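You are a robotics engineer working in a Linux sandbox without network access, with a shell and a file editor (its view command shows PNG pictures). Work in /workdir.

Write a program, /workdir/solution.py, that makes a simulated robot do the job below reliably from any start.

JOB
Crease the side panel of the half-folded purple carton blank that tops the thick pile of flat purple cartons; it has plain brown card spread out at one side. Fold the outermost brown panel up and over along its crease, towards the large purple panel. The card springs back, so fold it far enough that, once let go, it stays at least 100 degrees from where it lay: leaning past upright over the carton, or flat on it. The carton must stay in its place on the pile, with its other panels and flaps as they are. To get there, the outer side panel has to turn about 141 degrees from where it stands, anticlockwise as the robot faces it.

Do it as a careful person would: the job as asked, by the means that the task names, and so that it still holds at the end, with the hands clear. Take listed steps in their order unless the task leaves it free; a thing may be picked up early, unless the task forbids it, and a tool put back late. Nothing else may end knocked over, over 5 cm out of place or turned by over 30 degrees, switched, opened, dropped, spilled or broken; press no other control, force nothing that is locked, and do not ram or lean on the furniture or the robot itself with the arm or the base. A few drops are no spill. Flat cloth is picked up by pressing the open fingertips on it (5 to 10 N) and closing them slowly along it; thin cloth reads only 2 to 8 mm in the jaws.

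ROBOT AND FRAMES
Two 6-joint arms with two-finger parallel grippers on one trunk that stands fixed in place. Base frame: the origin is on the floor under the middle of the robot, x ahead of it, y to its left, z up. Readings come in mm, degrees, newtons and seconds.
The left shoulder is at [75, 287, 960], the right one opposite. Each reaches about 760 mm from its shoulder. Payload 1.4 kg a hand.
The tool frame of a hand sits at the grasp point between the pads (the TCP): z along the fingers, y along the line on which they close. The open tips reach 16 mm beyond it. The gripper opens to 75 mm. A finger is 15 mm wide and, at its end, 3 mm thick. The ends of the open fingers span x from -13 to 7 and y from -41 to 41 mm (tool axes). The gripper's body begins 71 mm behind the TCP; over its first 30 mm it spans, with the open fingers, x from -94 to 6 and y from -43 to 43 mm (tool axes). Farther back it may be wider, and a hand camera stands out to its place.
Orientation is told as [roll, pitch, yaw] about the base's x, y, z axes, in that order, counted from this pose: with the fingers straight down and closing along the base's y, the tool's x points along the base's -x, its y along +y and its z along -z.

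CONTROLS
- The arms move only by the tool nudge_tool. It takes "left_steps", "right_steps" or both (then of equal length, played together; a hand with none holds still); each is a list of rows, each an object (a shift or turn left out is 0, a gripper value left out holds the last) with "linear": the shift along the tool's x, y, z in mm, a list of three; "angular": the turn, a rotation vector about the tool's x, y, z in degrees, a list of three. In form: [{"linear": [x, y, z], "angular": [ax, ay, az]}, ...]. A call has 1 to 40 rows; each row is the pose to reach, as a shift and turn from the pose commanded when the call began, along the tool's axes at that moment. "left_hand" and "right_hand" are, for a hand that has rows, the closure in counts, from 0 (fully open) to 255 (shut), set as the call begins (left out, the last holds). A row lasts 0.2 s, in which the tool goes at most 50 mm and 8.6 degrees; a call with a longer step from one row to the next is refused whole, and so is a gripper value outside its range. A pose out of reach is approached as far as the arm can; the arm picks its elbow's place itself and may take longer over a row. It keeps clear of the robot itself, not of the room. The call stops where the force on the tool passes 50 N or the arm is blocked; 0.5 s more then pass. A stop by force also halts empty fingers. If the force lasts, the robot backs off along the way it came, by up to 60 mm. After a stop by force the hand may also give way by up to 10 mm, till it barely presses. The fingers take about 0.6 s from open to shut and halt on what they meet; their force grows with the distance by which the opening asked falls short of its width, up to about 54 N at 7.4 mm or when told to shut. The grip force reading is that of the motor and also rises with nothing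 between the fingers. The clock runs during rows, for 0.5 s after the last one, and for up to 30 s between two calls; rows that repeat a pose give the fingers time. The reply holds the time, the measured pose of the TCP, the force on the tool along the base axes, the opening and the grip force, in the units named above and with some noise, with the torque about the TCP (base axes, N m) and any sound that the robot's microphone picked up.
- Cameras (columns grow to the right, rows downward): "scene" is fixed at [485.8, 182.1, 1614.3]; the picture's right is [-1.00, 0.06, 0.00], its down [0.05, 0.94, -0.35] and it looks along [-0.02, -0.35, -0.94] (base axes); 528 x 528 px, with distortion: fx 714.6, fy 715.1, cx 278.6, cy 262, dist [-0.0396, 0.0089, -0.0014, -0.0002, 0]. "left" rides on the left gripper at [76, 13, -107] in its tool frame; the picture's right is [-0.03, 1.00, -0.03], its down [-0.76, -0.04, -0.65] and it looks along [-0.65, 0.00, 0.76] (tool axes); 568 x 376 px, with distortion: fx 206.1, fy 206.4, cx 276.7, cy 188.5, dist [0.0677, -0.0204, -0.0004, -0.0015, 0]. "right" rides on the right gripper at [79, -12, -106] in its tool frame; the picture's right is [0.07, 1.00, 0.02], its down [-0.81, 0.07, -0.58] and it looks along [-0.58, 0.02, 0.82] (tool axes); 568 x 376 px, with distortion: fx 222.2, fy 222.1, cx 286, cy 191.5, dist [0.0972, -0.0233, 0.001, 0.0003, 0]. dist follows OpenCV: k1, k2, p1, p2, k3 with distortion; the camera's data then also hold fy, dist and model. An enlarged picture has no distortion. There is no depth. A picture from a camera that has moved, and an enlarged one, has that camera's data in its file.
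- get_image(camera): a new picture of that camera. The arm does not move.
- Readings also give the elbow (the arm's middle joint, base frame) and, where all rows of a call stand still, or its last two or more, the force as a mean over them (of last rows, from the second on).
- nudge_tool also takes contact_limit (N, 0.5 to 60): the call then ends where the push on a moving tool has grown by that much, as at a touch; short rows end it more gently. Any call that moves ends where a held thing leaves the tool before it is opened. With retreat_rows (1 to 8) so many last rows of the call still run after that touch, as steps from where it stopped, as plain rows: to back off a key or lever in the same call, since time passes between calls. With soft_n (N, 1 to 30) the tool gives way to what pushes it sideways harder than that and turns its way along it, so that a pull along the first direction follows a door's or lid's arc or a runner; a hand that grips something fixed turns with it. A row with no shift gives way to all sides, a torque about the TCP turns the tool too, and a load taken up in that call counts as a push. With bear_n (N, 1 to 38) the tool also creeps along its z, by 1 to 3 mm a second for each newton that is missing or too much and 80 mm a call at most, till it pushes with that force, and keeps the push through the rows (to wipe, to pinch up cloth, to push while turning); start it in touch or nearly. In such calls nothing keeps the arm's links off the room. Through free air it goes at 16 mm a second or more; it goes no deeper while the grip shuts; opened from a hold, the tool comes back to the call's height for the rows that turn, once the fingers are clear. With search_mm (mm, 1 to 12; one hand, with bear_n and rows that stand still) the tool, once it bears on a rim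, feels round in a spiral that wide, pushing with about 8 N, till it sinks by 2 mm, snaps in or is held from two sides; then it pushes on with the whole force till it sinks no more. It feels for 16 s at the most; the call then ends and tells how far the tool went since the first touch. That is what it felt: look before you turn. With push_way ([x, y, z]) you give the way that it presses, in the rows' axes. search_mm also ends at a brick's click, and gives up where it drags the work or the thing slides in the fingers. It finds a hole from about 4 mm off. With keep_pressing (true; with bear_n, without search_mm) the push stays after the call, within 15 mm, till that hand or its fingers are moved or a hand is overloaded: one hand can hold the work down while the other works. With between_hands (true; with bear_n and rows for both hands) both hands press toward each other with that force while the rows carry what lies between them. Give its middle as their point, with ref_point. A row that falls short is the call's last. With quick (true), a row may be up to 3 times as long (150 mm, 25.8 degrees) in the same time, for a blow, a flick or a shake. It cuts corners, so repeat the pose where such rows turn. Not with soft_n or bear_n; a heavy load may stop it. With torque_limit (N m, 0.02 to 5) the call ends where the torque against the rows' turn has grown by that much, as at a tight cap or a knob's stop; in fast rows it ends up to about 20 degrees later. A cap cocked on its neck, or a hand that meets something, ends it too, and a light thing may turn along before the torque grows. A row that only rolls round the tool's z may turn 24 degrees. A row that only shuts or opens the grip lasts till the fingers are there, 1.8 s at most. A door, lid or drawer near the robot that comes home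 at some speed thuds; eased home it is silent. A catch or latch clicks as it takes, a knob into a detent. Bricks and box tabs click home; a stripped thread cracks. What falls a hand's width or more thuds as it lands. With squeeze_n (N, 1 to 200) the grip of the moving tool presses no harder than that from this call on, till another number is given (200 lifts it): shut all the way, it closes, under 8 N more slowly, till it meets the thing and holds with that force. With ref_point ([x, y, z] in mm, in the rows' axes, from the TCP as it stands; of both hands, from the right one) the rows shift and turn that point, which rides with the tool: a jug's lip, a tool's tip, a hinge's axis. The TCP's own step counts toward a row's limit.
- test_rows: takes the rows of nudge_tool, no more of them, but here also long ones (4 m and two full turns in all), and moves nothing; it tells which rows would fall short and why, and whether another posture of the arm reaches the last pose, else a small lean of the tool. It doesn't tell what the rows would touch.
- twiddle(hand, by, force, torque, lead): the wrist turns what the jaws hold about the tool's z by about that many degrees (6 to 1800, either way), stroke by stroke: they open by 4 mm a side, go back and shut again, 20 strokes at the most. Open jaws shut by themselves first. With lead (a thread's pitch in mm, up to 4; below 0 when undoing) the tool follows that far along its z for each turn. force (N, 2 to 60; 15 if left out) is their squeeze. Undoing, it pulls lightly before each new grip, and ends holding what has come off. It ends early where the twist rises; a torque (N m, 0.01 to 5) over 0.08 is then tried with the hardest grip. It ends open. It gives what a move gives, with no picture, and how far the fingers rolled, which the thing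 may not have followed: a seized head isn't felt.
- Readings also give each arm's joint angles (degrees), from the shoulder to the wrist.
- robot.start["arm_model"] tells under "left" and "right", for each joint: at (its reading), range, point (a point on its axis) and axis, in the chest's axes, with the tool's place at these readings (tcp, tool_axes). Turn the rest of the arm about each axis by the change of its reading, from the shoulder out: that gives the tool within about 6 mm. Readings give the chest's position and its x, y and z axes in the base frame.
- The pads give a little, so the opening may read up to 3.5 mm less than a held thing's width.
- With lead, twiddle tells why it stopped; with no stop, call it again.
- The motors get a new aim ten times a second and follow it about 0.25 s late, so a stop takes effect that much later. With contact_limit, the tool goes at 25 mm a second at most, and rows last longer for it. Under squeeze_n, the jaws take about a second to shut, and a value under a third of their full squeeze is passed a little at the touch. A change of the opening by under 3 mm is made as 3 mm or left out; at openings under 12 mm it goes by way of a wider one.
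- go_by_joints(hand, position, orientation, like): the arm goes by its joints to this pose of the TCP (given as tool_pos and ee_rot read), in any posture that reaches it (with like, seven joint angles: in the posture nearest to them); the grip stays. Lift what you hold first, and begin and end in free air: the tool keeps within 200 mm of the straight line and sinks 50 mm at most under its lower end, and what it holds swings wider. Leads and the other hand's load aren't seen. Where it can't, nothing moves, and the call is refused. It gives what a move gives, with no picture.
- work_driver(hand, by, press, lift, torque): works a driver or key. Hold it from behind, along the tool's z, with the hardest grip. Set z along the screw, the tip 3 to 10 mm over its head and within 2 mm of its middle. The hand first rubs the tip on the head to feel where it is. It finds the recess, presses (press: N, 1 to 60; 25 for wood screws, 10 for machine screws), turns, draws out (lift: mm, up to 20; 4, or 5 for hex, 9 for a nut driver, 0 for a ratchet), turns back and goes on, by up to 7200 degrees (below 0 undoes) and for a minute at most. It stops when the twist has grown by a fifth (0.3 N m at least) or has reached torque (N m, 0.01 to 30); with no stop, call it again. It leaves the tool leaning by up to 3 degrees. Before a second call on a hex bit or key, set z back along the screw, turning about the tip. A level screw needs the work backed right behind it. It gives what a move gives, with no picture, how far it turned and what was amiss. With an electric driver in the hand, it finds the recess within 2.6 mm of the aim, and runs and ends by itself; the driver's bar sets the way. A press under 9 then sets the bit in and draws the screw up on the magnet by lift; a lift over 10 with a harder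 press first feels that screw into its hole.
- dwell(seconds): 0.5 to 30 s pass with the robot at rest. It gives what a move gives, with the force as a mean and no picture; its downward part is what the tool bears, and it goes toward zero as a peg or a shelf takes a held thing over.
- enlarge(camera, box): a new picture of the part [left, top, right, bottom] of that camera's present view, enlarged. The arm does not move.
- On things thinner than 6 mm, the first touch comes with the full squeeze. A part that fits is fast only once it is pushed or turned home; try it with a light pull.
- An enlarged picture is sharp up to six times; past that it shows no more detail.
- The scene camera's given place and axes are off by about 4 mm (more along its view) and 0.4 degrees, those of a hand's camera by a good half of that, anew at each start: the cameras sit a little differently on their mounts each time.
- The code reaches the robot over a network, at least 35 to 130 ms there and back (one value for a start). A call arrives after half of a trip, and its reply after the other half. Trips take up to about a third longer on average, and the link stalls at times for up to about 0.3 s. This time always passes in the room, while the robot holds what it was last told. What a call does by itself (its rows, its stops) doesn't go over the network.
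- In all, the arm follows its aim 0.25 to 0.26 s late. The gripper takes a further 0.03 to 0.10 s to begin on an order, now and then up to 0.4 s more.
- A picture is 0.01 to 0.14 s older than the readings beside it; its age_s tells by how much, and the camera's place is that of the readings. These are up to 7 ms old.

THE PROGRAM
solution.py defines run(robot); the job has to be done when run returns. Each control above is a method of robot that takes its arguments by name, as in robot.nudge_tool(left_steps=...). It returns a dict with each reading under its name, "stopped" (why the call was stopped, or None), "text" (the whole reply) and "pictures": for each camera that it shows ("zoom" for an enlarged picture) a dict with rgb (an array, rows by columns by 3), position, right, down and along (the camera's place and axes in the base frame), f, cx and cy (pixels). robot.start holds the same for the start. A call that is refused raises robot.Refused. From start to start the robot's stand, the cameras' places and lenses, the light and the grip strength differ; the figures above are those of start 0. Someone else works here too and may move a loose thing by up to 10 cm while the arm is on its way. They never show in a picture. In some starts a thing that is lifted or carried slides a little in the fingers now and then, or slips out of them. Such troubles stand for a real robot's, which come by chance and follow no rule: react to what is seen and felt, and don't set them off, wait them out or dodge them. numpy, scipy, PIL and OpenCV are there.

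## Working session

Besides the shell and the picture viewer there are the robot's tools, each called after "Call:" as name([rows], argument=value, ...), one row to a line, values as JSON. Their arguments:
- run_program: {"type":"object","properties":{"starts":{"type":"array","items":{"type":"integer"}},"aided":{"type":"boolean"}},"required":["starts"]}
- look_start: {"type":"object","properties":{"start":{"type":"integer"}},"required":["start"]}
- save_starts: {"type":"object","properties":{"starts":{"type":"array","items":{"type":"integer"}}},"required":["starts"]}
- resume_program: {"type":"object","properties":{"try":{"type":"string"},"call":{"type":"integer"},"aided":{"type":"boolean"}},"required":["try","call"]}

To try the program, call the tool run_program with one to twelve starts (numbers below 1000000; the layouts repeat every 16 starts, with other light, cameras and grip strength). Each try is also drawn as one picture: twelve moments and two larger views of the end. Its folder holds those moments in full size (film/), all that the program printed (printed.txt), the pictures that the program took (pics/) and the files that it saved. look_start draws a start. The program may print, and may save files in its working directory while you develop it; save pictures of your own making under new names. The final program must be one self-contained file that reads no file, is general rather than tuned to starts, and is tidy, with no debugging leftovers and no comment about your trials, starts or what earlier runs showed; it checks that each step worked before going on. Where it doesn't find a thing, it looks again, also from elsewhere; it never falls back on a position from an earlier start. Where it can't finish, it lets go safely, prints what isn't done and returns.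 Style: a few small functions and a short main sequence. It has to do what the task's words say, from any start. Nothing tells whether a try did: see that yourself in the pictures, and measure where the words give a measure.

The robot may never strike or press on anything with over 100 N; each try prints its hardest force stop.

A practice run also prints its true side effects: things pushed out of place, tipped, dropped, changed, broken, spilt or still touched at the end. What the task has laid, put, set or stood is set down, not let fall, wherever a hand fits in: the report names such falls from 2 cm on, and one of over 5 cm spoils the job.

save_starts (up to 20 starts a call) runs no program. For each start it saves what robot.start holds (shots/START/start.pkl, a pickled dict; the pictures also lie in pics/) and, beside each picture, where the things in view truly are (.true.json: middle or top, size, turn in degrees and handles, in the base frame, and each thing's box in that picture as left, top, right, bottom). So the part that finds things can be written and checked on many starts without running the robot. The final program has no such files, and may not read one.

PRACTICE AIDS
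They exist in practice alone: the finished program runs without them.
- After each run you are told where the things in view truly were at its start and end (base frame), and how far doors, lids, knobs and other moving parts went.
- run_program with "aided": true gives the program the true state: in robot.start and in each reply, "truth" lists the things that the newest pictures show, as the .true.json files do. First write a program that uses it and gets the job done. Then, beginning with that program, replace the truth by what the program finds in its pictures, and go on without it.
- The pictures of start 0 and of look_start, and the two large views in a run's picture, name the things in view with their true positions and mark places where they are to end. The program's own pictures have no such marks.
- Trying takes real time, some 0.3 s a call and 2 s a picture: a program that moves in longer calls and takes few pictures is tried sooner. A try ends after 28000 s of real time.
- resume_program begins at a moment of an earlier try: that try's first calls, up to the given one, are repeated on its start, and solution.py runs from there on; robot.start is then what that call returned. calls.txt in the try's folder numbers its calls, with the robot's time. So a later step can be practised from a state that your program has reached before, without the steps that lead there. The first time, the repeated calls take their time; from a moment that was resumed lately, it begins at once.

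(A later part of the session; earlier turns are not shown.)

```bash
cd /workdir && cat -n dev/main.py
```

```text
     1	"""Crease the outer side panel of the carton blank that tops the pile.
     2	
     3	The left hand holds the blank down by its purple panel. The right hand slips one finger
     4	under the brown panel, carries it round its crease and presses it flat. With both hands
     5	clear, the angle at which the panel stays is measured, and the fold is repeated if need be.
     6	
     7	Blank frame (mm): the origin is the near end of the crease; x runs along the crease, away
     8	from the robot, y towards the purple panel and z up. The "leaf" is the outer side panel
     9	with its two flaps; its angle is 0 when spread out and 180 when folded flat.
    10	"""
    11	import cv2
    12	import numpy as np
    13	from scipy.optimize import least_squares
    14	from scipy.spatial.transform import Rotation
    15	
    16	WANTED_ANGLE = 100      # degrees at which the leaf has to stay
    17	ANGLE_MARGIN = 4        # degrees allowed for the measurement
    18	SHIFT_LIMIT = 12        # mm by which the blank may shift and still count as in place
    19	HOLD_FORCE = 6          # N
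    20	CREASE_FORCE = 2.5      # N
    21	ATTEMPTS = 3
    22	
    23	# The blank's cut and print, in its own frame.
    24	LEAF = [(0, 0), (-8, -0.5), (-52, -10), (-52, -89), (-8, -89), (-2, -94), (93, -94),
    25	        (98, -92), (125, -59), (138, -50), (138, -14), (93, -2.5)]
    26	LEAF_STRIP = [(0, 0), (0, -93), (30, -93), (30, 0)]
    27	LEAF_PRINT = [(31, 0), (31, -93), (95, -93), (95, 0)]
    28	BACK = [(0, 0), (158, 1), (158, 40), (140, 62), (139, 95), (93, 95), (88, 81), (5, 81)]
    29	FRONT = [(-94, 328), (-94, 94.5), (0, 94.5), (0, 157), (95, 178.5), (95, 328)]
    30	PATCH = [(0, 94), (93, 94), (93, 178), (0, 157)]
    31	LABEL = [(7, 328), (7, 241), (25, 244), (25, 328)]
    32	DROP = [(83, 131), (64, 117), (50, 113), (38, 119), (34, 131), (38, 143), (50, 149),
    33	        (64, 145), (83, 131)]
    34	SKETCH_AREA = np.array([(-112, -112), (160, 224)])
    35	# Hues, as Lab's a and b.
    36	WHITE, BROWN, PURPLE, GREEN, BLUE = (0, 0), (2, 16), (45, -18), (-14, 12), (-8, -35)
    37	
    38	FINGERS_DOWN = np.diag([-1.0, 1, -1])
    39	JOINT_STIFFNESS = np.array([80, 80, 80, 80, 10, 10, 10]) * 1000.0   # N mm per radian
    40	MOVING_JOINTS = [0, 1, 3, 4, 5, 6]
    41	
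    42	
    43	class Trouble(Exception):
    44	    """A step did not work."""
    45	
    46	
    47	# Geometry: a pose is a 4 x 4 matrix; a twist is a shift and a rotation vector in base axes.
    48	
    49	def turn(axes, degrees):
    50	    return Rotation.from_euler(axes, degrees, degrees=True).as_matrix()
    51	
    52	
    53	def pose(axes=np.eye(3), at=(0, 0, 0)):
    54	    matrix = np.eye(4)
    55	    matrix[:3, :3], matrix[:3, 3] = axes, at
    56	    return matrix
    57	
    58	
    59	def carry(frame, points):
    60	    return np.asarray(points, float) @ frame[:3, :3].T + frame[:3, 3]
    61	
    62	
    63	def gap(start, end):
    64	    """The twist that leads from one pose to another."""
    65	    rotation = Rotation.from_matrix(end[:3, :3] @ start[:3, :3].T)
    66	    return np.r_[end[:3, 3] - start[:3, 3], rotation.as_rotvec()]
    67	
    68	
    69	def shifted(start, twist):
    70	    return pose(Rotation.from_rotvec(twist[3:]).as_matrix() @ start[:3, :3],
    71	                start[:3, 3] + twist[:3])
    72	
    73	
    74	def subdivide(poses, step):
    75	    """Poses after the first along this path, at most step mm and 6 degrees apart."""
    76	    path = []
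    77	    for start, end in zip(poses, poses[1:]):
    78	        twist = gap(start, end)
    79	        count = 1 + int(max(np.linalg.norm(twist[:3]) / step,
    80	                            np.degrees(np.linalg.norm(twist[3:])) / 6))
    81	        path += [shifted(start, twist * (k + 1) / count) for k in range(count)]
    82	    return path
    83	
    84	
    85	def heading_of(vector):
    86	    return np.degrees(np.arctan2(vector[1], vector[0]))
    87	
    88	
    89	def pointing(heading, pitch):
    90	    """Tool axes with the fingers side by side, pitched this far below level."""
    91	    return turn("yz", (pitch - 90, heading)) @ FINGERS_DOWN
    92	
    93	
    94	# Seeing
    95	
    96	def project(picture, points):
    97	    axes = np.array([picture["right"], picture["down"], picture["along"]])
    98	    local = (points - picture["position"]) @ axes.T
    99	    x, y = (np.clip(local[..., i] / np.maximum(local[..., 2], 1), -2, 2) for i in (0, 1))
   100	    k1, k2, p1, p2, k3 = picture.get("dist", np.zeros(5))
   101	    r = np.minimum(x * x + y * y, 3.5)
   102	    gain = 1 + r * (k1 + r * (k2 + r * k3))
   103	    column = x * gain + 2 * p1 * x * y + p2 * (r + 2 * x * x)
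   104	    row = y * gain + 2 * p2 * x * y + p1 * (r + 2 * y * y)
   105	    return np.stack([picture["f"] * column + picture["cx"],
   106	                     picture.get("fy", picture["f"]) * row + picture["cy"]], -1)
   107	
   108	
   109	def take_picture(robot, camera):
   110	    picture = robot.get_image(camera=camera)["pictures"][camera]
   111	    smooth = cv2.GaussianBlur(np.float32(picture["rgb"]) / 255, (0, 0), 0.8)
   112	    return dict(picture, lab=cv2.cvtColor(smooth, cv2.COLOR_RGB2Lab), fixed=camera == "scene")
   113	
   114	
   115	def colours_at(picture, pixels):
   116	    """Lab colours at a 2-D array of pixels; NaN outside the picture."""
   117	    return cv2.remap(picture["lab"], np.float32(pixels), None, cv2.INTER_LINEAR,
   118	                     borderValue=(np.nan,) * 3)
   119	
   120	
   121	def hues_at(picture, points):
   122	    return np.tanh(colours_at(picture, project(picture, points))[..., 1:] / 25)
   123	
   124	
   125	def grid(low, high, cell):
   126	    xs, ys = (np.arange(a, b, cell) for a, b in zip(low, high))
   127	    return np.stack(np.meshgrid(xs, ys, [0.0]), -1)[:, :, 0]
   128	
   129	
   130	def folded(shape, angle):
   131	    """The corners of a flat shape, turned by this angle about the crease."""
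   132	    return np.c_[shape, np.zeros(len(shape))] @ turn("x", -angle).T
   133	
   134	
   135	def sketch(cell, angle=0, eye=(0, 0, 1000)):
   136	    """A grid of points in the blank's plane, and the hues that the eye should see there."""
   137	    shapes = [(BACK, BROWN), (FRONT, PURPLE), (PATCH, GREEN), (DROP, BLUE)]
   138	    inner_face = [(LEAF, BROWN)]
   139	    outer_face = [(LEAF, WHITE), (LEAF_STRIP, GREEN), (LEAF_PRINT, PURPLE)]
   140	    for shape, hue in inner_face if turn("x", -angle)[:, 2] @ eye > 0 else outer_face:
   141	        rays = folded(shape, angle) - eye
   142	        shapes.append(((eye + rays * eye[2] / np.maximum(-rays[:, 2:], 5))[:, :2], hue))
   143	    points = grid(*SKETCH_AREA, cell)
   144	    hues = np.zeros((*points.shape[:2], 2), np.float32)
   145	    for shape, hue in shapes:
   146	        cv2.fillPoly(hues, [np.int32(np.round((shape - SKETCH_AREA[0]) / cell))], hue)
   147	    return points, np.tanh(hues / 25)
   148	
   149	
   150	def likeness(seen, expected):
   151	    """The correlation of hue maps (the last three axes), over the part that is in view."""
   152	    axes = (-3, -2)
   153	    shown = np.isfinite(seen + expected)
   154	    count = np.maximum(shown.sum(axes, keepdims=True), 1)
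   155	    a, b = (np.where(shown, hues, 0) for hues in (seen, expected))
   156	    a, b = (shown * (hues - hues.sum(axes, keepdims=True) / count) for hues in (a, b))
   157	    ab, aa, bb = (product.sum((*axes, -1)) for product in (a * b, a * a, b * b))
   158	    return ab / np.sqrt(aa * bb + 1e-9)
   159	
   160	
   161	def search_table(picture, middle, extent, angle):
   162	    """The level frame within this extent of the middle at which the hues match best."""
   163	    corner, hues = sketch(4, angle)
   164	    points = grid(SKETCH_AREA[0] - extent[:2], SKETCH_AREA[1] + extent[:2], 4)
   165	    matches = []
   166	    for rise in np.arange(-extent[2], extent[2] + 1, 40):
   167	        for yaw in range(-36, 37, 3):
   168	            plane = pose(turn("z", yaw), middle + [0, 0, rise])
   169	            seen = np.nan_to_num(hues_at(picture, carry(plane, points)))
   170	            scores = cv2.matchTemplate(seen, hues, cv2.TM_CCOEFF_NORMED)
   171	            _, score, _, (i, j) = cv2.minMaxLoc(np.where(scores < 0.999, scores, 0))
   172	            matches.append((score, plane @ pose(at=points[j, i] - corner[0, 0])))
   173	    return max(matches, key=lambda match: match[0])[1]
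   174	
   175	
   176	def match_hues(picture, frame, angle):
   177	    """Shift and tilt the frame till the hues match: a hand's camera is some degrees off."""
   178	    points, hues = sketch(8, angle, carry(np.linalg.inv(frame), picture["position"]))
   179	    pivot = picture["position"] + 130 * picture["along"]
   180	    arms = carry(frame, points.reshape(-1, 3)) - pivot
   181	    random = np.random.default_rng(0)
   182	    mean, spread = np.zeros(6), np.diag(np.square([16, 16, 16, 0.06, 0.06, 0.06]))
   183	    for _ in range(12):
   184	        twists = random.multivariate_normal(mean, spread, 300)
   185	        moved = arms @ Rotation.from_rotvec(-twists[:, 3:]).as_matrix() + twists[:, None, :3]
   186	        scores = likeness(hues_at(picture, moved + pivot).reshape(-1, *hues.shape), hues)
   187	        best = twists[np.argsort(scores)[-30:]]
   188	        mean, spread = best.mean(0), 1.5 * np.cov(best.T)
   189	    return shifted(pose(at=pivot), mean) @ pose(at=-pivot) @ frame
   190	
   191	
   192	def edge_points(angle):
   193	    """Points on the print's edges and, if its angle is given, on the leaf's; their ways."""
   194	    lines = [folded(shape, 0) for shape in (FRONT, LABEL, DROP)]
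   195	    if angle is not None:
   196	        lines.append(folded(LEAF, angle))
   197	    points, ways = [], []
   198	    for line in lines:
   199	        for a, b in zip(line, line[1:]):
   200	            length = np.linalg.norm(b - a)
   201	            count = int(length / 5)
   202	            points += [a + (b - a) * (k + 0.5) / count for k in range(count)]
   203	            ways += [(b - a) / length] * count
   204	    return np.array(points), np.array(ways)
   205	
   206	
   207	def match_edges(picture, start, angle=None):
   208	    """Fit the frame to the picture's edges; also the share of edge points that agree."""
   209	    points, ways = edge_points(angle)
   210	    restraint = np.array([0.01] * 3 + [2000 if picture["fixed"] else 5] * 2 + [0.01])
   211	    frame = start
   212	    for reach in (12, 8, 5, 3, 3):
   213	        pixels = project(picture, carry(frame, points))
   214	        along = project(picture, carry(frame, points + ways)) - pixels
   215	        across = along[:, ::-1] * [1, -1] / (np.linalg.norm(along, axis=1)[:, None] + 1e-9)
   216	        steps = np.arange(-reach - 1, reach + 1.1, 0.5)
   217	        colours = colours_at(picture, pixels[:, None] + across[:, None] * steps[:, None])
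   218	        contrast = np.linalg.norm((colours[:, 4:] - colours[:, :-4]) * [0.4, 1, 1], axis=2)
   219	        shown = np.isfinite(contrast).all(1)
   220	        contrast, steps = np.nan_to_num(contrast), steps[2:-2]
   221	        offsets = steps[np.argmax(contrast * np.exp(-0.5 * (steps / reach) ** 2), 1)]
   222	        sharp = shown & (contrast.max(1) > 3)
   223	        edges = pixels + across * offsets[:, None]
   224	
   225	        def misfit(twist):
   226	            misses = project(picture, carry(shifted(start, twist), points)) - edges
   227	            return np.r_[(misses * across).sum(1)[sharp], restraint * twist]
   228	
   229	        fit = least_squares(misfit, gap(start, frame), loss="cauchy", f_scale=reach / 4,
   230	                            x_scale=[1, 1, 1, 0.005, 0.005, 0.005])
   231	        frame = shifted(start, fit.x)
   232	    return frame, (sharp & (abs(offsets) <= 1)).sum() / max(shown.sum(), 60)
   233	
   234	
   235	def leaf_angle(picture, frame):
   236	    """The leaf's angle that explains a picture from above best, and how well it does."""
   237	    eye = carry(np.linalg.inv(frame), picture["position"])
   238	    seen = hues_at(picture, carry(frame, grid(*SKETCH_AREA, 2)))
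   239	    scores = [likeness(seen, sketch(2, angle, eye)[1]) for angle in range(181)]
   240	    return int(np.argmax(scores)), max(scores)
   241	
   242	
   243	# Moving
   244	
   245	class Arm:
   246	    """One arm, steered by a point at its fingers' end."""
   247	
   248	    def __init__(self, robot, side, tip):
   249	        self.robot, self.side, self.tip = robot, side, pose(at=tip)
   250	        self.outward = 1 if side == "left" else -1
   251	        self.reply = robot.start
   252	        self.model = {key: np.array(value) for key, value in robot.start["arm_model"][side].items()}
   253	        self.chest = pose(np.transpose(robot.start["chest axes"]), robot.start["chest position"])
   254	        self.limits = self.model["range"][MOVING_JOINTS].T + [[3], [-3]]
   255	        self.limits[0, 2] += 18         # keeps the elbow short of straight
   256	        self.command = self.reading()
   257	        self.error = np.zeros(6)        # the twist from the reading to the true pose
   258	        self.lag = np.zeros((2, 6))     # how far each joint trails when falling and rising
   259	
   260	    def reading(self):
   261	        axes = turn("xyz", self.reply[f"{self.side}_ee_rot"]) @ FINGERS_DOWN
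   262	        return pose(axes, self.reply[f"{self.side}_tool_pos"]) @ self.tip
   263	
   264	    def actual(self):
   265	        return shifted(self.reading(), self.error)
   266	
   267	    def chain(self, joints):
   268	        """The tip's pose at these joint angles, and its twist per radian of each joint."""
   269	        link, axes, points = self.chest, [], []
   270	        for i, angle in zip(MOVING_JOINTS, joints):
   271	            axis, point = self.model["axis"][i], self.model["point"][i]
   272	            axes.append(link[:3, :3] @ axis)
   273	            points.append(carry(link, point))
   274	            swing = cv2.Rodrigues(axis * np.radians(angle - self.model["at"][i]))[0]
   275	            link = link @ pose(swing, point - swing @ point)
   276	        tip = link @ pose(self.model["tool_axes"].T, self.model["tcp"]) @ self.tip
   277	        return tip, np.c_[np.cross(axes, tip[:3, 3] - points), axes].T
   278	
   279	    def solve(self, goal, guess):
   280	        """Joint angles for a pose of the tip; the hand leans where that helps it reach."""
   281	        weights = np.array([1, 1, 1, 30, 30, 30])
   282	        return least_squares(lambda joints: weights * gap(goal, self.chain(joints)[0]),
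   283	                             np.clip(guess, *self.limits),
   284	                             lambda joints: weights[:, None] * np.radians(self.chain(joints)[1]),
   285	                             self.limits, xtol=1e-5, max_nfev=30).x
   286	
   287	    def joints(self):
   288	        angles = np.array(self.reply[f"{self.side}_joint angles"])
   289	        return self.solve(self.reading(), angles[MOVING_JOINTS])
   290	
   291	    def send(self, postures, step, **options):
   292	        """Command these joint angles one after the other, slowing down at the end."""
   293	        path = subdivide([self.command] + [self.chain(joints)[0] for joints in postures], step)
   294	        path[-1:] = subdivide([self.command, *path][-2:], step / 3)
   295	        for first in range(0, len(path), 40):
   296	            part = path[first:first + 40]
   297	            to_tool = self.tip @ np.linalg.inv(self.command)
   298	            twists = [gap(np.eye(4), to_tool @ tip @ np.linalg.inv(self.tip)) for tip in part]
   299	            options[f"{self.side}_steps"] = [
   300	                {"linear": twist[:3].tolist(), "angular": np.degrees(twist[3:]).tolist()}
   301	                for twist in twists]
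   302	            self.reply = self.robot.nudge_tool(**options)
   303	            self.command = part[-1]
   304	            if self.reply["stopped"] or "out of reach" in self.reply["text"]:
   305	                self.command = self.reading()
   306	                raise Trouble(f"the {self.side} arm fell short: "
   307	                              f"{self.reply['stopped'] or 'out of reach'}")
   308	
   309	    def move(self, *goals, step=30, **options):
   310	        """Take the tip through these true poses, leading each joint by its learnt lag."""
   311	        joints, postures, each = self.joints(), [], np.arange(6)
   312	        for goal in subdivide([self.actual(), *goals], step):
   313	            before, joints = joints, self.solve(shifted(goal, -self.error), joints)
   314	            rising = (joints > before).astype(int)
   315	            postures.append(joints + self.lag[rising, each])
   316	        self.send(postures, 1.2 * step, **options)
   317	        self.lag[rising, each] = np.clip(postures[-1] - self.joints(), -2, 2)
   318	
   319	    def settle(self, *goals, step=10, within=4):
   320	        """Move, then correct till the tip is at the last pose."""
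   321	        self.move(*goals, step=step)
   322	        for _ in range(3):
   323	            if self.distance(goals[-1]) < within:
   324	                return
   325	            self.move(goals[-1], step=4)
   326	        if self.distance(goals[-1]) > 3 * within:
   327	            raise Trouble(f"the {self.side} hand stays {self.distance(goals[-1]):.0f} mm short")
   328	
   329	    def distance(self, goal):
   330	        return np.linalg.norm(gap(self.actual(), goal)[:3])
   331	
   332	    def press(self, force):
   333	        """Wind the soft joints up so that the tip pushes straight down; how far it sank."""
   334	        joints, height = self.joints(), self.reading()[2, 3]
   335	        torques = -force * self.chain(joints)[1][2]
   336	        self.send([joints + np.degrees(torques / JOINT_STIFFNESS[MOVING_JOINTS])], 6)
   337	        return height - self.reading()[2, 3]
   338	
   339	    def step_aside(self):
   340	        self.move(pose(pointing(20 * self.outward, 65), (350, 380 * self.outward, 980)))
   341	
   342	
   343	# The job
   344	
   345	def views(robot, arms):
   346	    """Pictures of the table: from the scene camera, then from the hands' cameras."""
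   347	    yield take_picture(robot, "scene")
   348	    for side in (150, 20):
   349	        for arm in arms:
   350	            arm.move(pose(pointing(-20 * arm.outward, 60), (430, side * arm.outward, 1000)))
   351	            picture = take_picture(robot, arm.side)
   352	            arm.step_aside()
   353	            yield picture
   354	
   355	
   356	def survey(robot, arms, last=None, expected_angle=0):
   357	    """With the arms aside, find the blank's frame and the leaf's angle."""
   358	    if last is None:
   359	        middle, extent = np.array([600, 0, 800]), np.array([280, 400, 80])
   360	    else:
   361	        middle, extent = last[:3, 3], np.array([140, 140, 0])
   362	    for arm in arms:
   363	        arm.step_aside()
   364	    for picture in views(robot, arms):
   365	        frame = search_table(picture, middle, extent, expected_angle)
   366	        if not picture["fixed"]:
   367	            frame = match_hues(picture, frame, expected_angle)
   368	        frame, agreement = match_edges(picture, frame)
   369	        angle, score = leaf_angle(picture, frame)
   370	        if agreement > 0.7 and score > 0.7:
   371	            return pose(turn("z", heading_of(frame[:3, 0])), frame[:3, 3]), angle
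   372	    raise Trouble("the carton blank is not to be seen")
   373	
   374	
   375	def sight(robot, arm, blank, angles, viewpoint, closure):
   376	    """Learn from the hand's camera where its tip truly is, and which angle the leaf has."""
   377	    for _ in range(3):
   378	        arm.move(viewpoint, **{f"{arm.side}_hand": closure})
   379	        picture = take_picture(robot, arm.side)
   380	        rough = match_hues(picture, blank, angles[0])
   381	        fits = [(*match_edges(picture, rough, angle), angle) for angle in angles]
   382	        seen, agreement, angle = max(fits, key=lambda fit: fit[1])
   383	        error = gap(arm.reading(), blank @ np.linalg.inv(seen) @ arm.reading())
   384	        if agreement > 0.75 and np.linalg.norm(error[:3]) < 60 and np.linalg.norm(error[3:]) < 0.25:
   385	            arm.error = error
   386	            return angle
   387	        viewpoint = pose(at=(-20, 8, 18)) @ viewpoint @ pose(turn("y", 5))
   388	    raise Trouble(f"the {arm.side} hand does not see the blank where it lay")
   389	
   390	
   391	def hold_down(robot, arm, blank):
   392	    """Press both fingertips on the purple panel, beyond the leaf's reach; the leaf's angle."""
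   393	    spot = carry(blank, (45, 180, 0))
   394	    axes = pointing(heading_of(spot - carry(arm.chest, arm.model["point"][0])), 50)
   395	    viewpoint = pose(axes, carry(blank, (-50, 140, 115)))
   396	    angle = sight(robot, arm, blank, range(0, 135, 3), viewpoint, closure=130)
   397	    arm.settle(pose(axes, spot + [0, 0, 45]), pose(axes, spot + [0, 0, 14]), step=20, within=6)
   398	    arm.press(HOLD_FORCE)
   399	    bears = any(arm.press(HOLD_FORCE) < 3 for _ in range(2))
   400	    if not bears or abs(arm.actual()[2, 3] - spot[2]) > 15:
   401	        raise Trouble("the holding fingers did not come to rest on the blank")
   402	    return angle
   403	
   404	
   405	def round_crease(blank, along, radius, angle):
   406	    """A pose of the folding finger: its flat inner face is a ramp parallel to the crease."""
   407	    slant = np.interp(angle, (30, 150), (28, 35))
   408	    axes = turn("zx", (slant, -38)) @ pointing(0, 0) @ turn("z", 90)
   409	    return blank @ pose(axes, folded([(along, -radius)], angle)[0])
   410	
   411	
   412	def arc(blank, first, last):
   413	    """The finger's way between two angles. While low, it keeps to the leaf's near end."""
   414	    return [round_crease(blank, np.interp(angle, (-20, 0, 40), (-8, 6, 20)),
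   415	                         np.interp(angle, (-5, 30, 60, 160), (75, 68, 68, 50)), angle)
   416	            for angle in np.linspace(first, last, 2 + int(abs(last - first) / 10))]
   417	
   418	
   419	def reach_edge(robot, arm, blank, angle):
   420	    """Bring the lower finger of the open hand beside the leaf's free edge, and below it."""
   421	    viewpoint = round_crease(blank, -95, 80, 98) @ pose(turn("y", 5))
   422	    sight(robot, arm, blank, (angle, angle - 3, angle + 3), viewpoint, closure=0)
   423	    arm.move(round_crease(blank, -70, 130, max(angle - 12, 25)))
   424	    arm.settle(round_crease(blank, -30, 122, angle - 12), step=15)
   425	
   426	
   427	def leaf_is_up(robot, arm, blank, angle):
   428	    """Whether this hand's camera shows brown card where the leaf would be at this angle."""
   429	    picture = take_picture(robot, arm.side)
   430	    back = arm.reading() @ np.linalg.inv(arm.actual()) @ blank
   431	    leaf = back @ pose(turn("x", 180 - angle))
   432	    patch = grid((50, 20), (125, 55), 5)
   433	    contrast = hues_at(picture, carry(leaf, patch)) - hues_at(picture, carry(back, patch))
   434	    print("up", np.nanmedian(np.linalg.norm(contrast, axis=-1)).round(2))
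   435	    return np.nanmedian(np.linalg.norm(contrast, axis=-1)) < 0.25
   436	
   437	
   438	def fold_over(robot, arm, holder, blank, angle):
   439	    """Slip the finger under the leaf and carry it round its crease."""
   440	    lifted = max(angle, 70)
   441	    arm.move(*arc(blank, angle - 20, lifted), step=10)
   442	    if not leaf_is_up(robot, holder, blank, lifted):
   443	        raise Trouble("the panel did not come up with the finger")
   444	    arm.settle(*arc(blank, lifted, 170))
   445	
   446	
   447	def press_flat(robot, arm, blank):
   448	    """Press the leaf right down, as it springs back a long way; then let it rise slowly."""
   449	    arm.press(CREASE_FORCE)
   450	    if not any(arm.press(CREASE_FORCE) < 2 for _ in range(3)):
   451	        raise Trouble("the panel did not come to lie on the carton")
   452	    robot.dwell(seconds=2)
   453	    arm.press(0)
   454	    arm.move(*arc(blank, 165, 85), step=10)
   455	
   456	
   457	def withdraw(arm, blank):
   458	    """Draw the finger out along the crease, and rise once it is clear of the leaf."""
   459	    here = np.linalg.inv(blank) @ arm.actual()
   460	    x, y, z = here[:3, 3]
   461	    arm.move(*(blank @ pose(here[:3, :3], (min(x, -85), y, height)) for height in (z, max(z, 140))),
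   462	             step=20)
   463	
   464	
   465	def let_go(arm):
   466	    arm.press(0)
   467	    arm.move(pose(at=(0, 0, 20)) @ arm.actual(), pose(at=(-60, 0, 120)) @ arm.actual(), step=15)
   468	
   469	
   470	def crease(robot, holder, folder, blank):
   471	    """One go at the fold. Whether or not it works, both hands leave the card gently."""
   472	    try:
   473	        angle = hold_down(robot, holder, blank)
   474	        try:
   475	            reach_edge(robot, folder, blank, angle)
   476	            fold_over(robot, folder, holder, blank, angle)
   477	            press_flat(robot, folder, blank)
   478	        finally:
   479	            withdraw(folder, blank)
   480	    except (Trouble, robot.Refused) as trouble:
   481	        print(f"Fold broken off: {trouble}.")
   482	    let_go(holder)
   483	
   484	
   485	def run(robot):
   486	    arms = Arm(robot, "left", (7, 0, 16)), Arm(robot, "right", (5, -40, 16))
   487	    try:
   488	        blank, angle = survey(robot, arms)
   489	        for _ in range(ATTEMPTS):
   490	            crease(robot, *arms, blank)
   491	            before = blank
   492	            blank, angle = survey(robot, arms, before, 120)
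   493	            shift = np.linalg.norm(gap(before, blank)[:2])
   494	            if shift > SHIFT_LIMIT:
   495	                print(f"The carton seems to have shifted by {shift:.0f} mm.")
   496	            if angle >= WANTED_ANGLE + ANGLE_MARGIN:
   497	                print(f"Folded: the panel stays at {angle} degrees.")
   498	                return
   499	        print(f"Not done: the panel stays at only {angle} degrees.")
   500	    except (Trouble, robot.Refused) as trouble:
   501	        print(f"The fold is not done, or not confirmed: {trouble}.")
```

```bash
cd /workdir && cat dev/debug.py; echo ------; cat dev/extra.py; echo ------; cat dev/stats.py; echo -----; cat dev/sheet.py; ls; ls dev
```

```text
# ---- development logging ----
import pickle as _pk, time as _time, traceback as _tb
_out = open("out.txt", "w")
_LOG = []
def _say(*a): print(*a, file=_out, flush=True)
def _wrap(owner, name, after):
    get = owner.get if isinstance(owner, dict) else lambda n: getattr(owner, n)
    f = get(name)
    def g(*a, **k):
        t = _time.process_time(); r = f(*a, **k); _say(name, after(r, *a), f"({_time.process_time()-t:.1f}s)"); return r
    owner.__setitem__(name, g) if isinstance(owner, dict) else setattr(owner, name, g)
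def _tw(t): return f"{t[:3].round(1)} {np.degrees(t[3:]).round(1)}"
def _extra(s): return [k for k in s.reply if not k.startswith(("left_", "right_", "chest")) and "joints allow" not in k and k not in ("stopped", "text", "t", "truth", "pictures")]
_wrap(Arm, "move", lambda r, s, *g: f"{s.side} t={s.reply['t']} miss {_tw(gap(g[-1], s.actual()))} F {s.reply[s.side+'_contact_force']} {_extra(s)}")
_wrap(Arm, "press", lambda r, s, f: f"{s.side} {f} sank {r:.1f} at {s.actual()[:3,3].round(1)} F {s.reply[s.side+'_contact_force']}")
_me = match_edges; _FITS = []
def match_edges(p, f, a=None):
    r = _me(p, f, a)
    if a is None: _say(f"survey agree {r[1]:.2f} {r[0][:3,3].round(1)}")
    else: _FITS.append((round(float(r[1]), 2), a))
    if a == 132 or (len(_FITS) == 3 and _FITS[1][1] < _FITS[0][1]): _say("fits", sorted(_FITS)[::-1][:3]); _FITS.clear()
    return r
_wrap(globals(), "leaf_angle", lambda r, *a: f"{r[0]} {r[1]:.2f}")
_wrap(globals(), "sight", lambda r, rb, arm, *a: f"{arm.side} angle {r} error {_tw(arm.error)}")
_wrap(globals(), "take_picture", lambda r, rb, c: (_LOG.append((len(_LOG), c, {"pictures": {c: {k: v for k, v in r.items() if k != "lab"}}})), c)[1])
_run = run
def run(robot):
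    np.set_printoptions(suppress=True)
    try: _run(robot)
    finally: _pk.dump(_LOG, open("log.pkl", "wb"))
------

_sd = Arm.send
def _s(self, *g, **k):
    _sd(self, *g, **k)
    if self.error.any():
        T = {}
        for c in ("scene", "left"):
            for t in self.robot.get_image(camera=c)["truth"]: T.setdefault(t["name"], t)
        _say("   truth", [(n[:5], T[n].get("pivot", T[n].get("centre")), T[n].get("now")) for n in ("outer side panel", "lid panel") if n in T])
Arm.send = _s
------
import sys,glob,re
for d in sorted(glob.glob(f'/workdir/runs/{sys.argv[1]}_*')):
    L=open(d+'/out.txt').read().splitlines()
    num=lambda l:[float(x) for x in re.findall(r'-?\d+\.?\d*',l)]
    sv=[num(l) for l in L if l.startswith('survey')];z=sv[0][3]
    la=[num(l)[:2] for l in L if l.startswith('leaf_angle')]
    ft=[num(l)[:2] for l in L if l.startswith('fits')]
    pl=[(num(l)[1],round(num(l)[4]-z,1)) for l in L if l.startswith('press left 6')]
    pr=[(num(l)[1],round(num(l)[4]-z,1)) for l in L if l.startswith('press right 2.5')]
    print(d[-4:],[s[0] for s in sv],la,ft,'L',pl,'R',pr,'moves',sum(l.startswith('move') for l in L),'shift',round(((sv[0][1]-sv[-1][1])**2+(sv[0][2]-sv[-1][2])**2)**.5,1))
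-----
import pickle,sys,cv2,numpy as np
from PIL import Image
L=pickle.load(open(sys.argv[1]+'/log.pkl','rb'))
L=[l for l in L if l[1] in('left','right','scene','zoom')]
idx=[int(a) for a in sys.argv[2:]] or range(len(L))
T=[]
for i in idx:
    tag,cam,r=L[i][:3];a=r['pictures'][cam]['rgb'].copy()
    if a.shape[0]==528: a=cv2.resize(a,(376,376))
    b=np.zeros((376,568,3),'u1');b[:a.shape[0],:a.shape[1]]=a
    cv2.putText(b,f'{i} {tag} {cam}',(5,20),0,0.6,(255,255,0),2);T.append(b)
while len(T)%3:T.append(T[0]*0)
Image.fromarray(np.vstack([np.hstack(T[k:k+3]) for k in range(0,len(T),3)])).save('/workdir/pics/a.png')
dev
pics
runs
shots
solution.py
start0
tab.py
base.py
common.py
debug.py
extra.py
fake.py
kin.py
main.py
r1.py
r2.py
r3.py
r4.py
r5.py
r6.py
sheet.py
stats.py
t1.py
t2.py
t3.py
t4.py
t5.py
t6.py
t7.py
vis.py
```

```bash
cd /workdir && ls runs | tail -12 && cat runs/020_*/out.txt | cut -c1-220; ls runs/020_*
```

```text
017_start108
017_start109
017_start110
017_start113
017_start118
017_start120
018_start105
019_start100
019_start105
019_start107
019_start113
020_start107
move left t=2.8 miss [ 0.6 -0.1  1.7] [0.3 0.3 0.2] F [1.4, -0.3, 1.0] [] (0.0s)
move right t=5.6 miss [ 0.2  1.3 -0.7] [-0.1  0.5 -0.1] F [6.1, 0.9, 3.7] [] (0.0s)
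take_picture scene (0.1s)
survey agree 1.00 [636.9 -34.2 797.9]
leaf_angle 0 0.94 (0.3s)
move left t=11.2 miss [-2.6  1.   3. ] [-0.5 -0.6  0. ] F [-7.8, 3.8, -1.8] [] (0.1s)
take_picture left (0.0s)
fits [(0.96, 0), (0.9, 3), (0.84, 6)]
sight left angle 0 error [-9.7 10.4 -8.1] [2.9 3.2 1.3] (2.8s)
   truth [('outer', [638.0, -36.0, 798.0], -0.5)]
move left t=17.1 miss [-1.   0.2 -5. ] [0.1 0.3 0.2] F [11.1, -4.1, 0.0] [] (0.1s)
   truth [('outer', [637.0, -35.0, 798.0], -0.6)]
press left 6 sank 4.4 at [686.7 143.6 802.5] F [4.7, -0.4, 6.3] (0.0s)
   truth [('outer', [637.0, -35.0, 798.0], -0.7)]
press left 6 sank 0.7 at [686.  142.7 801.8] F [-11.9, 2.8, 5.5] (0.0s)
move right t=27.0 miss [-1.9 -3.6  0. ] [-0.4  0.4  0.3] F [-4.3, -2.8, 0.7] [] (0.1s)
take_picture right (0.0s)
fits [(0.9, 0), (0.87, -3), (0.85, 3)]
sight right angle 0 error [-2.5  0.5  0.9] [-0.6 -0.3  0.1] (1.0s)
   truth [('outer', [637.0, -35.0, 798.0], -0.8)]
move right t=30.1 miss [ 0.8 -0.2  1.5] [-0.1 -0.3  0. ] F [-0.2, 1.1, -0.1] [] (0.1s)
   truth [('outer', [637.0, -35.0, 798.0], -0.9)]
move right t=32.9 miss [ 0.2 -0.6  1. ] [-0.  -0.2 -0.2] F [-2.5, 0.0, 2.4] [] (0.1s)
   truth [('outer', [641.0, -35.0, 798.0], 69.6)]
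move right t=39.9 miss [ 1.1 -1.5 -1.5] [-0.1 -0.4 -0.5] F [-4.3, -1.7, 0.2] [] (0.1s)
take_picture left (0.0s)
   truth [('outer', [641.0, -35.0, 798.0], 161.9)]
move right t=44.2 miss [4.2 1.7 8.7] [ 0.7 -0.9  0. ] F [-5.2, -3.2, 1.9] [] (0.1s)
   truth [('outer', [641.0, -35.0, 798.0], 174.4)]
move right t=46.7 miss [-2.   0.2 -2.2] [-0.3  0.2  0.1] F [-0.4, -0.3, -0.9] [] (0.0s)
   truth [('outer', [641.0, -35.0, 798.0], 180.1)]
press right 2.5 sank 5.7 at [654.9  11.4 798.6] F [2.6, 1.2, 1.8] (0.0s)
   truth [('outer', [641.0, -35.0, 798.0], 180.1)]
press right 2.5 sank 0.3 at [654.9  11.1 798.3] F [1.4, 1.3, 2.1] (0.0s)
   truth [('outer', [641.0, -35.0, 798.0], 179.1)]
press right 0 sank -2.6 at [655.6  12.7 800.9] F [0.9, 0.2, -1.5] (0.0s)
   truth [('outer', [641.0, -35.0, 798.0], 126.2)]
move right t=59.6 miss [ 1.  -1.3 -3.7] [0.2 0.3 0.2] F [5.9, 2.6, -2.0] [] (0.1s)
   truth [('outer', [641.0, -35.0, 798.0], 121.8)]
move right t=63.1 miss [-1.9 -3.4 -3.9] [-0.3  0.6 -0. ] F [0.2, 0.5, -3.2] [] (0.1s)
   truth [('outer', [641.0, -35.0, 798.0], 121.4)]
press left 0 sank -3.2 at [687.  141.9 805. ] F [-4.1, 0.8, 2.0] (0.0s)
   truth [('outer', [641.0, -35.0, 798.0], 121.3), ('lid p', [652.0, 292.0, 799.0], 0.1)]
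move left t=70.5 miss [-3.8  1.7 -6.9] [ 0.2  1.5 -0.5] F [13.2, -2.5, 1.6] [] (0.1s)
   truth [('outer', [641.0, -35.0, 798.0], 121.3), ('lid p', [652.0, 292.0, 799.0], 0.1)]
move left t=74.5 miss [-1.2 -0.7  3.3] [ 0.2 -0.7 -0.3] F [3.0, -0.1, 2.7] [] (0.1s)
   truth [('outer', [641.0, -35.0, 798.0], 121.3), ('lid p', [652.0, 292.0, 799.0], 0.1)]
move right t=78.8 miss [-0.1  3.1  3.7] [ 0.2 -0.5  0.5] F [2.9, 1.5, 1.1] [] (0.1s)
take_picture scene (0.0s)
survey agree 1.00 [640.2 -34.2 797.7]
leaf_angle 120 0.88 (0.3s)
calls.txt
film
film.png
log.pkl
out.txt
pics
printed.txt
solution.py
```

```bash
cd /workdir && python3 dev/stats.py 017; python3 dev/stats.py 019; grep -h "^up" runs/01[79]_*/printed.txt | tr '\n' ' '
```

```text
t100 [1.0, 1.0] [[0.0, 0.9], [120.0, 0.86]] [[0.98, 0.0], [0.9, -3.0]] L [(15.0, 1.0), (0.5, 0.5)] R [(9.2, 0.6), (0.5, 0.1)] moves 16 shift 0.5
t101 [1.0, 1.0] [[0.0, 0.93], [121.0, 0.9]] [[0.97, 0.0], [0.9, 0.0]] L [(15.4, 1.9), (0.8, 1.1)] R [(9.5, 0.7), (0.5, 0.2)] moves 17 shift 0.6
t103 [1.0, 1.0] [[1.0, 0.9], [121.0, 0.8]] [[0.97, 0.0], [0.91, 0.0]] L [(18.3, -1.8), (0.8, -2.7)] R [(6.9, 2.4), (0.4, 2.0)] moves 17 shift 0.3
t105 [1.0, 1.0] [[0.0, 0.94], [120.0, 0.92]] [[0.98, 0.0], [0.91, 0.0]] L [(14.1, 1.9), (0.6, 1.3)] R [(9.7, -2.2), (0.4, -2.6)] moves 23 shift 2.7
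t106 [1.0, 1.0] [[0.0, 0.9], [121.0, 0.88]] [[0.97, 0.0], [0.91, 0.0]] L [(5.3, 3.9), (0.8, 3.1)] R [(10.3, -1.0), (1.1, -2.1)] moves 17 shift 1.6
t107 [1.0, 1.0] [[0.0, 0.94], [120.0, 0.88]] [[0.97, 0.0], [0.91, 0.0]] L [(4.4, 5.4), (0.2, 5.2)] R [(10.4, 1.4), (0.5, 0.9)] moves 17 shift 2.5
t108 [1.0, 0.99] [[1.0, 0.88], [119.0, 0.83]] [[1.0, 0.0], [0.94, 0.0]] L [(12.2, -0.9), (0.5, -1.4)] R [(9.0, 2.2), (0.1, 2.1)] moves 17 shift 0.9
t109 [1.0, 1.0] [[0.0, 0.91], [119.0, 0.83]] [[0.98, 0.0], [0.9, 0.0]] L [(10.5, 1.1), (0.9, 0.2)] R [(6.9, 2.7), (0.5, 2.2)] moves 16 shift 0.7
t110 [1.0, 1.0] [[1.0, 0.93], [120.0, 0.91]] [[0.98, 0.0], [0.93, 0.0]] L [(11.4, 3.6), (0.4, 3.2)] R [(4.8, 1.4), (0.4, 1.0)] moves 17 shift 2.1
t113 [1.0, 1.0] [[1.0, 0.89], [121.0, 0.88]] [[1.0, 0.0], [0.88, -3.0]] L [(14.6, -2.6), (0.8, -3.4)] R [(7.3, 0.5), (0.1, 0.4)] moves 19 shift 0.7
t118 [1.0, 1.0] [[1.0, 0.94], [120.0, 0.92]] [[1.0, 0.0], [0.87, 0.0]] L [(15.8, -2.0), (0.6, -2.6)] R [(5.3, 2.4), (0.4, 2.0)] moves 17 shift 0.6
t120 [1.0, 1.0] [[1.0, 0.94], [120.0, 0.92]] [[0.98, 0.0], [0.9, 0.0]] L [(12.3, 3.8), (0.9, 2.9)] R [(5.9, 4.5), (0.4, 4.1)] moves 17 shift 2.2
t100 [1.0, 1.0] [[0.0, 0.9], [121.0, 0.86]] [[0.98, 0.0], [0.91, 0.0]] L [(16.4, 1.3), (1.0, 0.3)] R [(6.7, 3.6), (0.8, 2.8)] moves 15 shift 3.1
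t105 [1.0, 1.0] [[0.0, 0.94], [120.0, 0.92]] [[0.98, 0.0], [0.91, 0.0]] L [(9.1, 1.6), (0.7, 0.9)] R [(12.3, -2.3), (0.6, -2.9)] moves 16 shift 0.6
t107 [1.0, 1.0] [[0.0, 0.94], [120.0, 0.88]] [[0.97, 0.0], [0.91, 0.0]] L [(3.9, 4.7), (0.3, 4.4)] R [(6.0, 1.1), (0.8, 0.3)] moves 15 shift 2.6
t113 [1.0, 1.0] [[1.0, 0.89], [121.0, 0.88]] [[1.0, 0.0], [0.91, 0.0]] L [(19.8, -2.3), (1.1, -3.4)] R [(3.7, 2.4), (0.1, 2.3)] moves 16 shift 0.5
up 0.08 up 0.04 up 0.04 up 0.04 up 0.04 up 0.06 up 0.04 up 0.02 up 0.05 up 0.04 up 0.05 up 0.04 up 0.06 up 0.04 up 0.05 up 0.04 
```

```bash
cd /workdir && sed -i '/print("up"/d' dev/main.py && cp dev/main.py solution.py && awk 'length>100{print FILENAME": "FNR": "length}' solution.py; python3 -m pyflakes solution.py 2>&1 | head; grep -n "print(\|open(\|truth" solution.py; python3 -c "import solution"; wc -l solution.py
```

```text
python3.13: No module named pyflakes
480:        print(f"Fold broken off: {trouble}.")
494:                print(f"The carton seems to have shifted by {shift:.0f} mm.")
496:                print(f"Folded: the panel stays at {angle} degrees.")
498:        print(f"Not done: the panel stays at only {angle} degrees.")
500:        print(f"The fold is not done, or not confirmed: {trouble}.")
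500 solution.py
```

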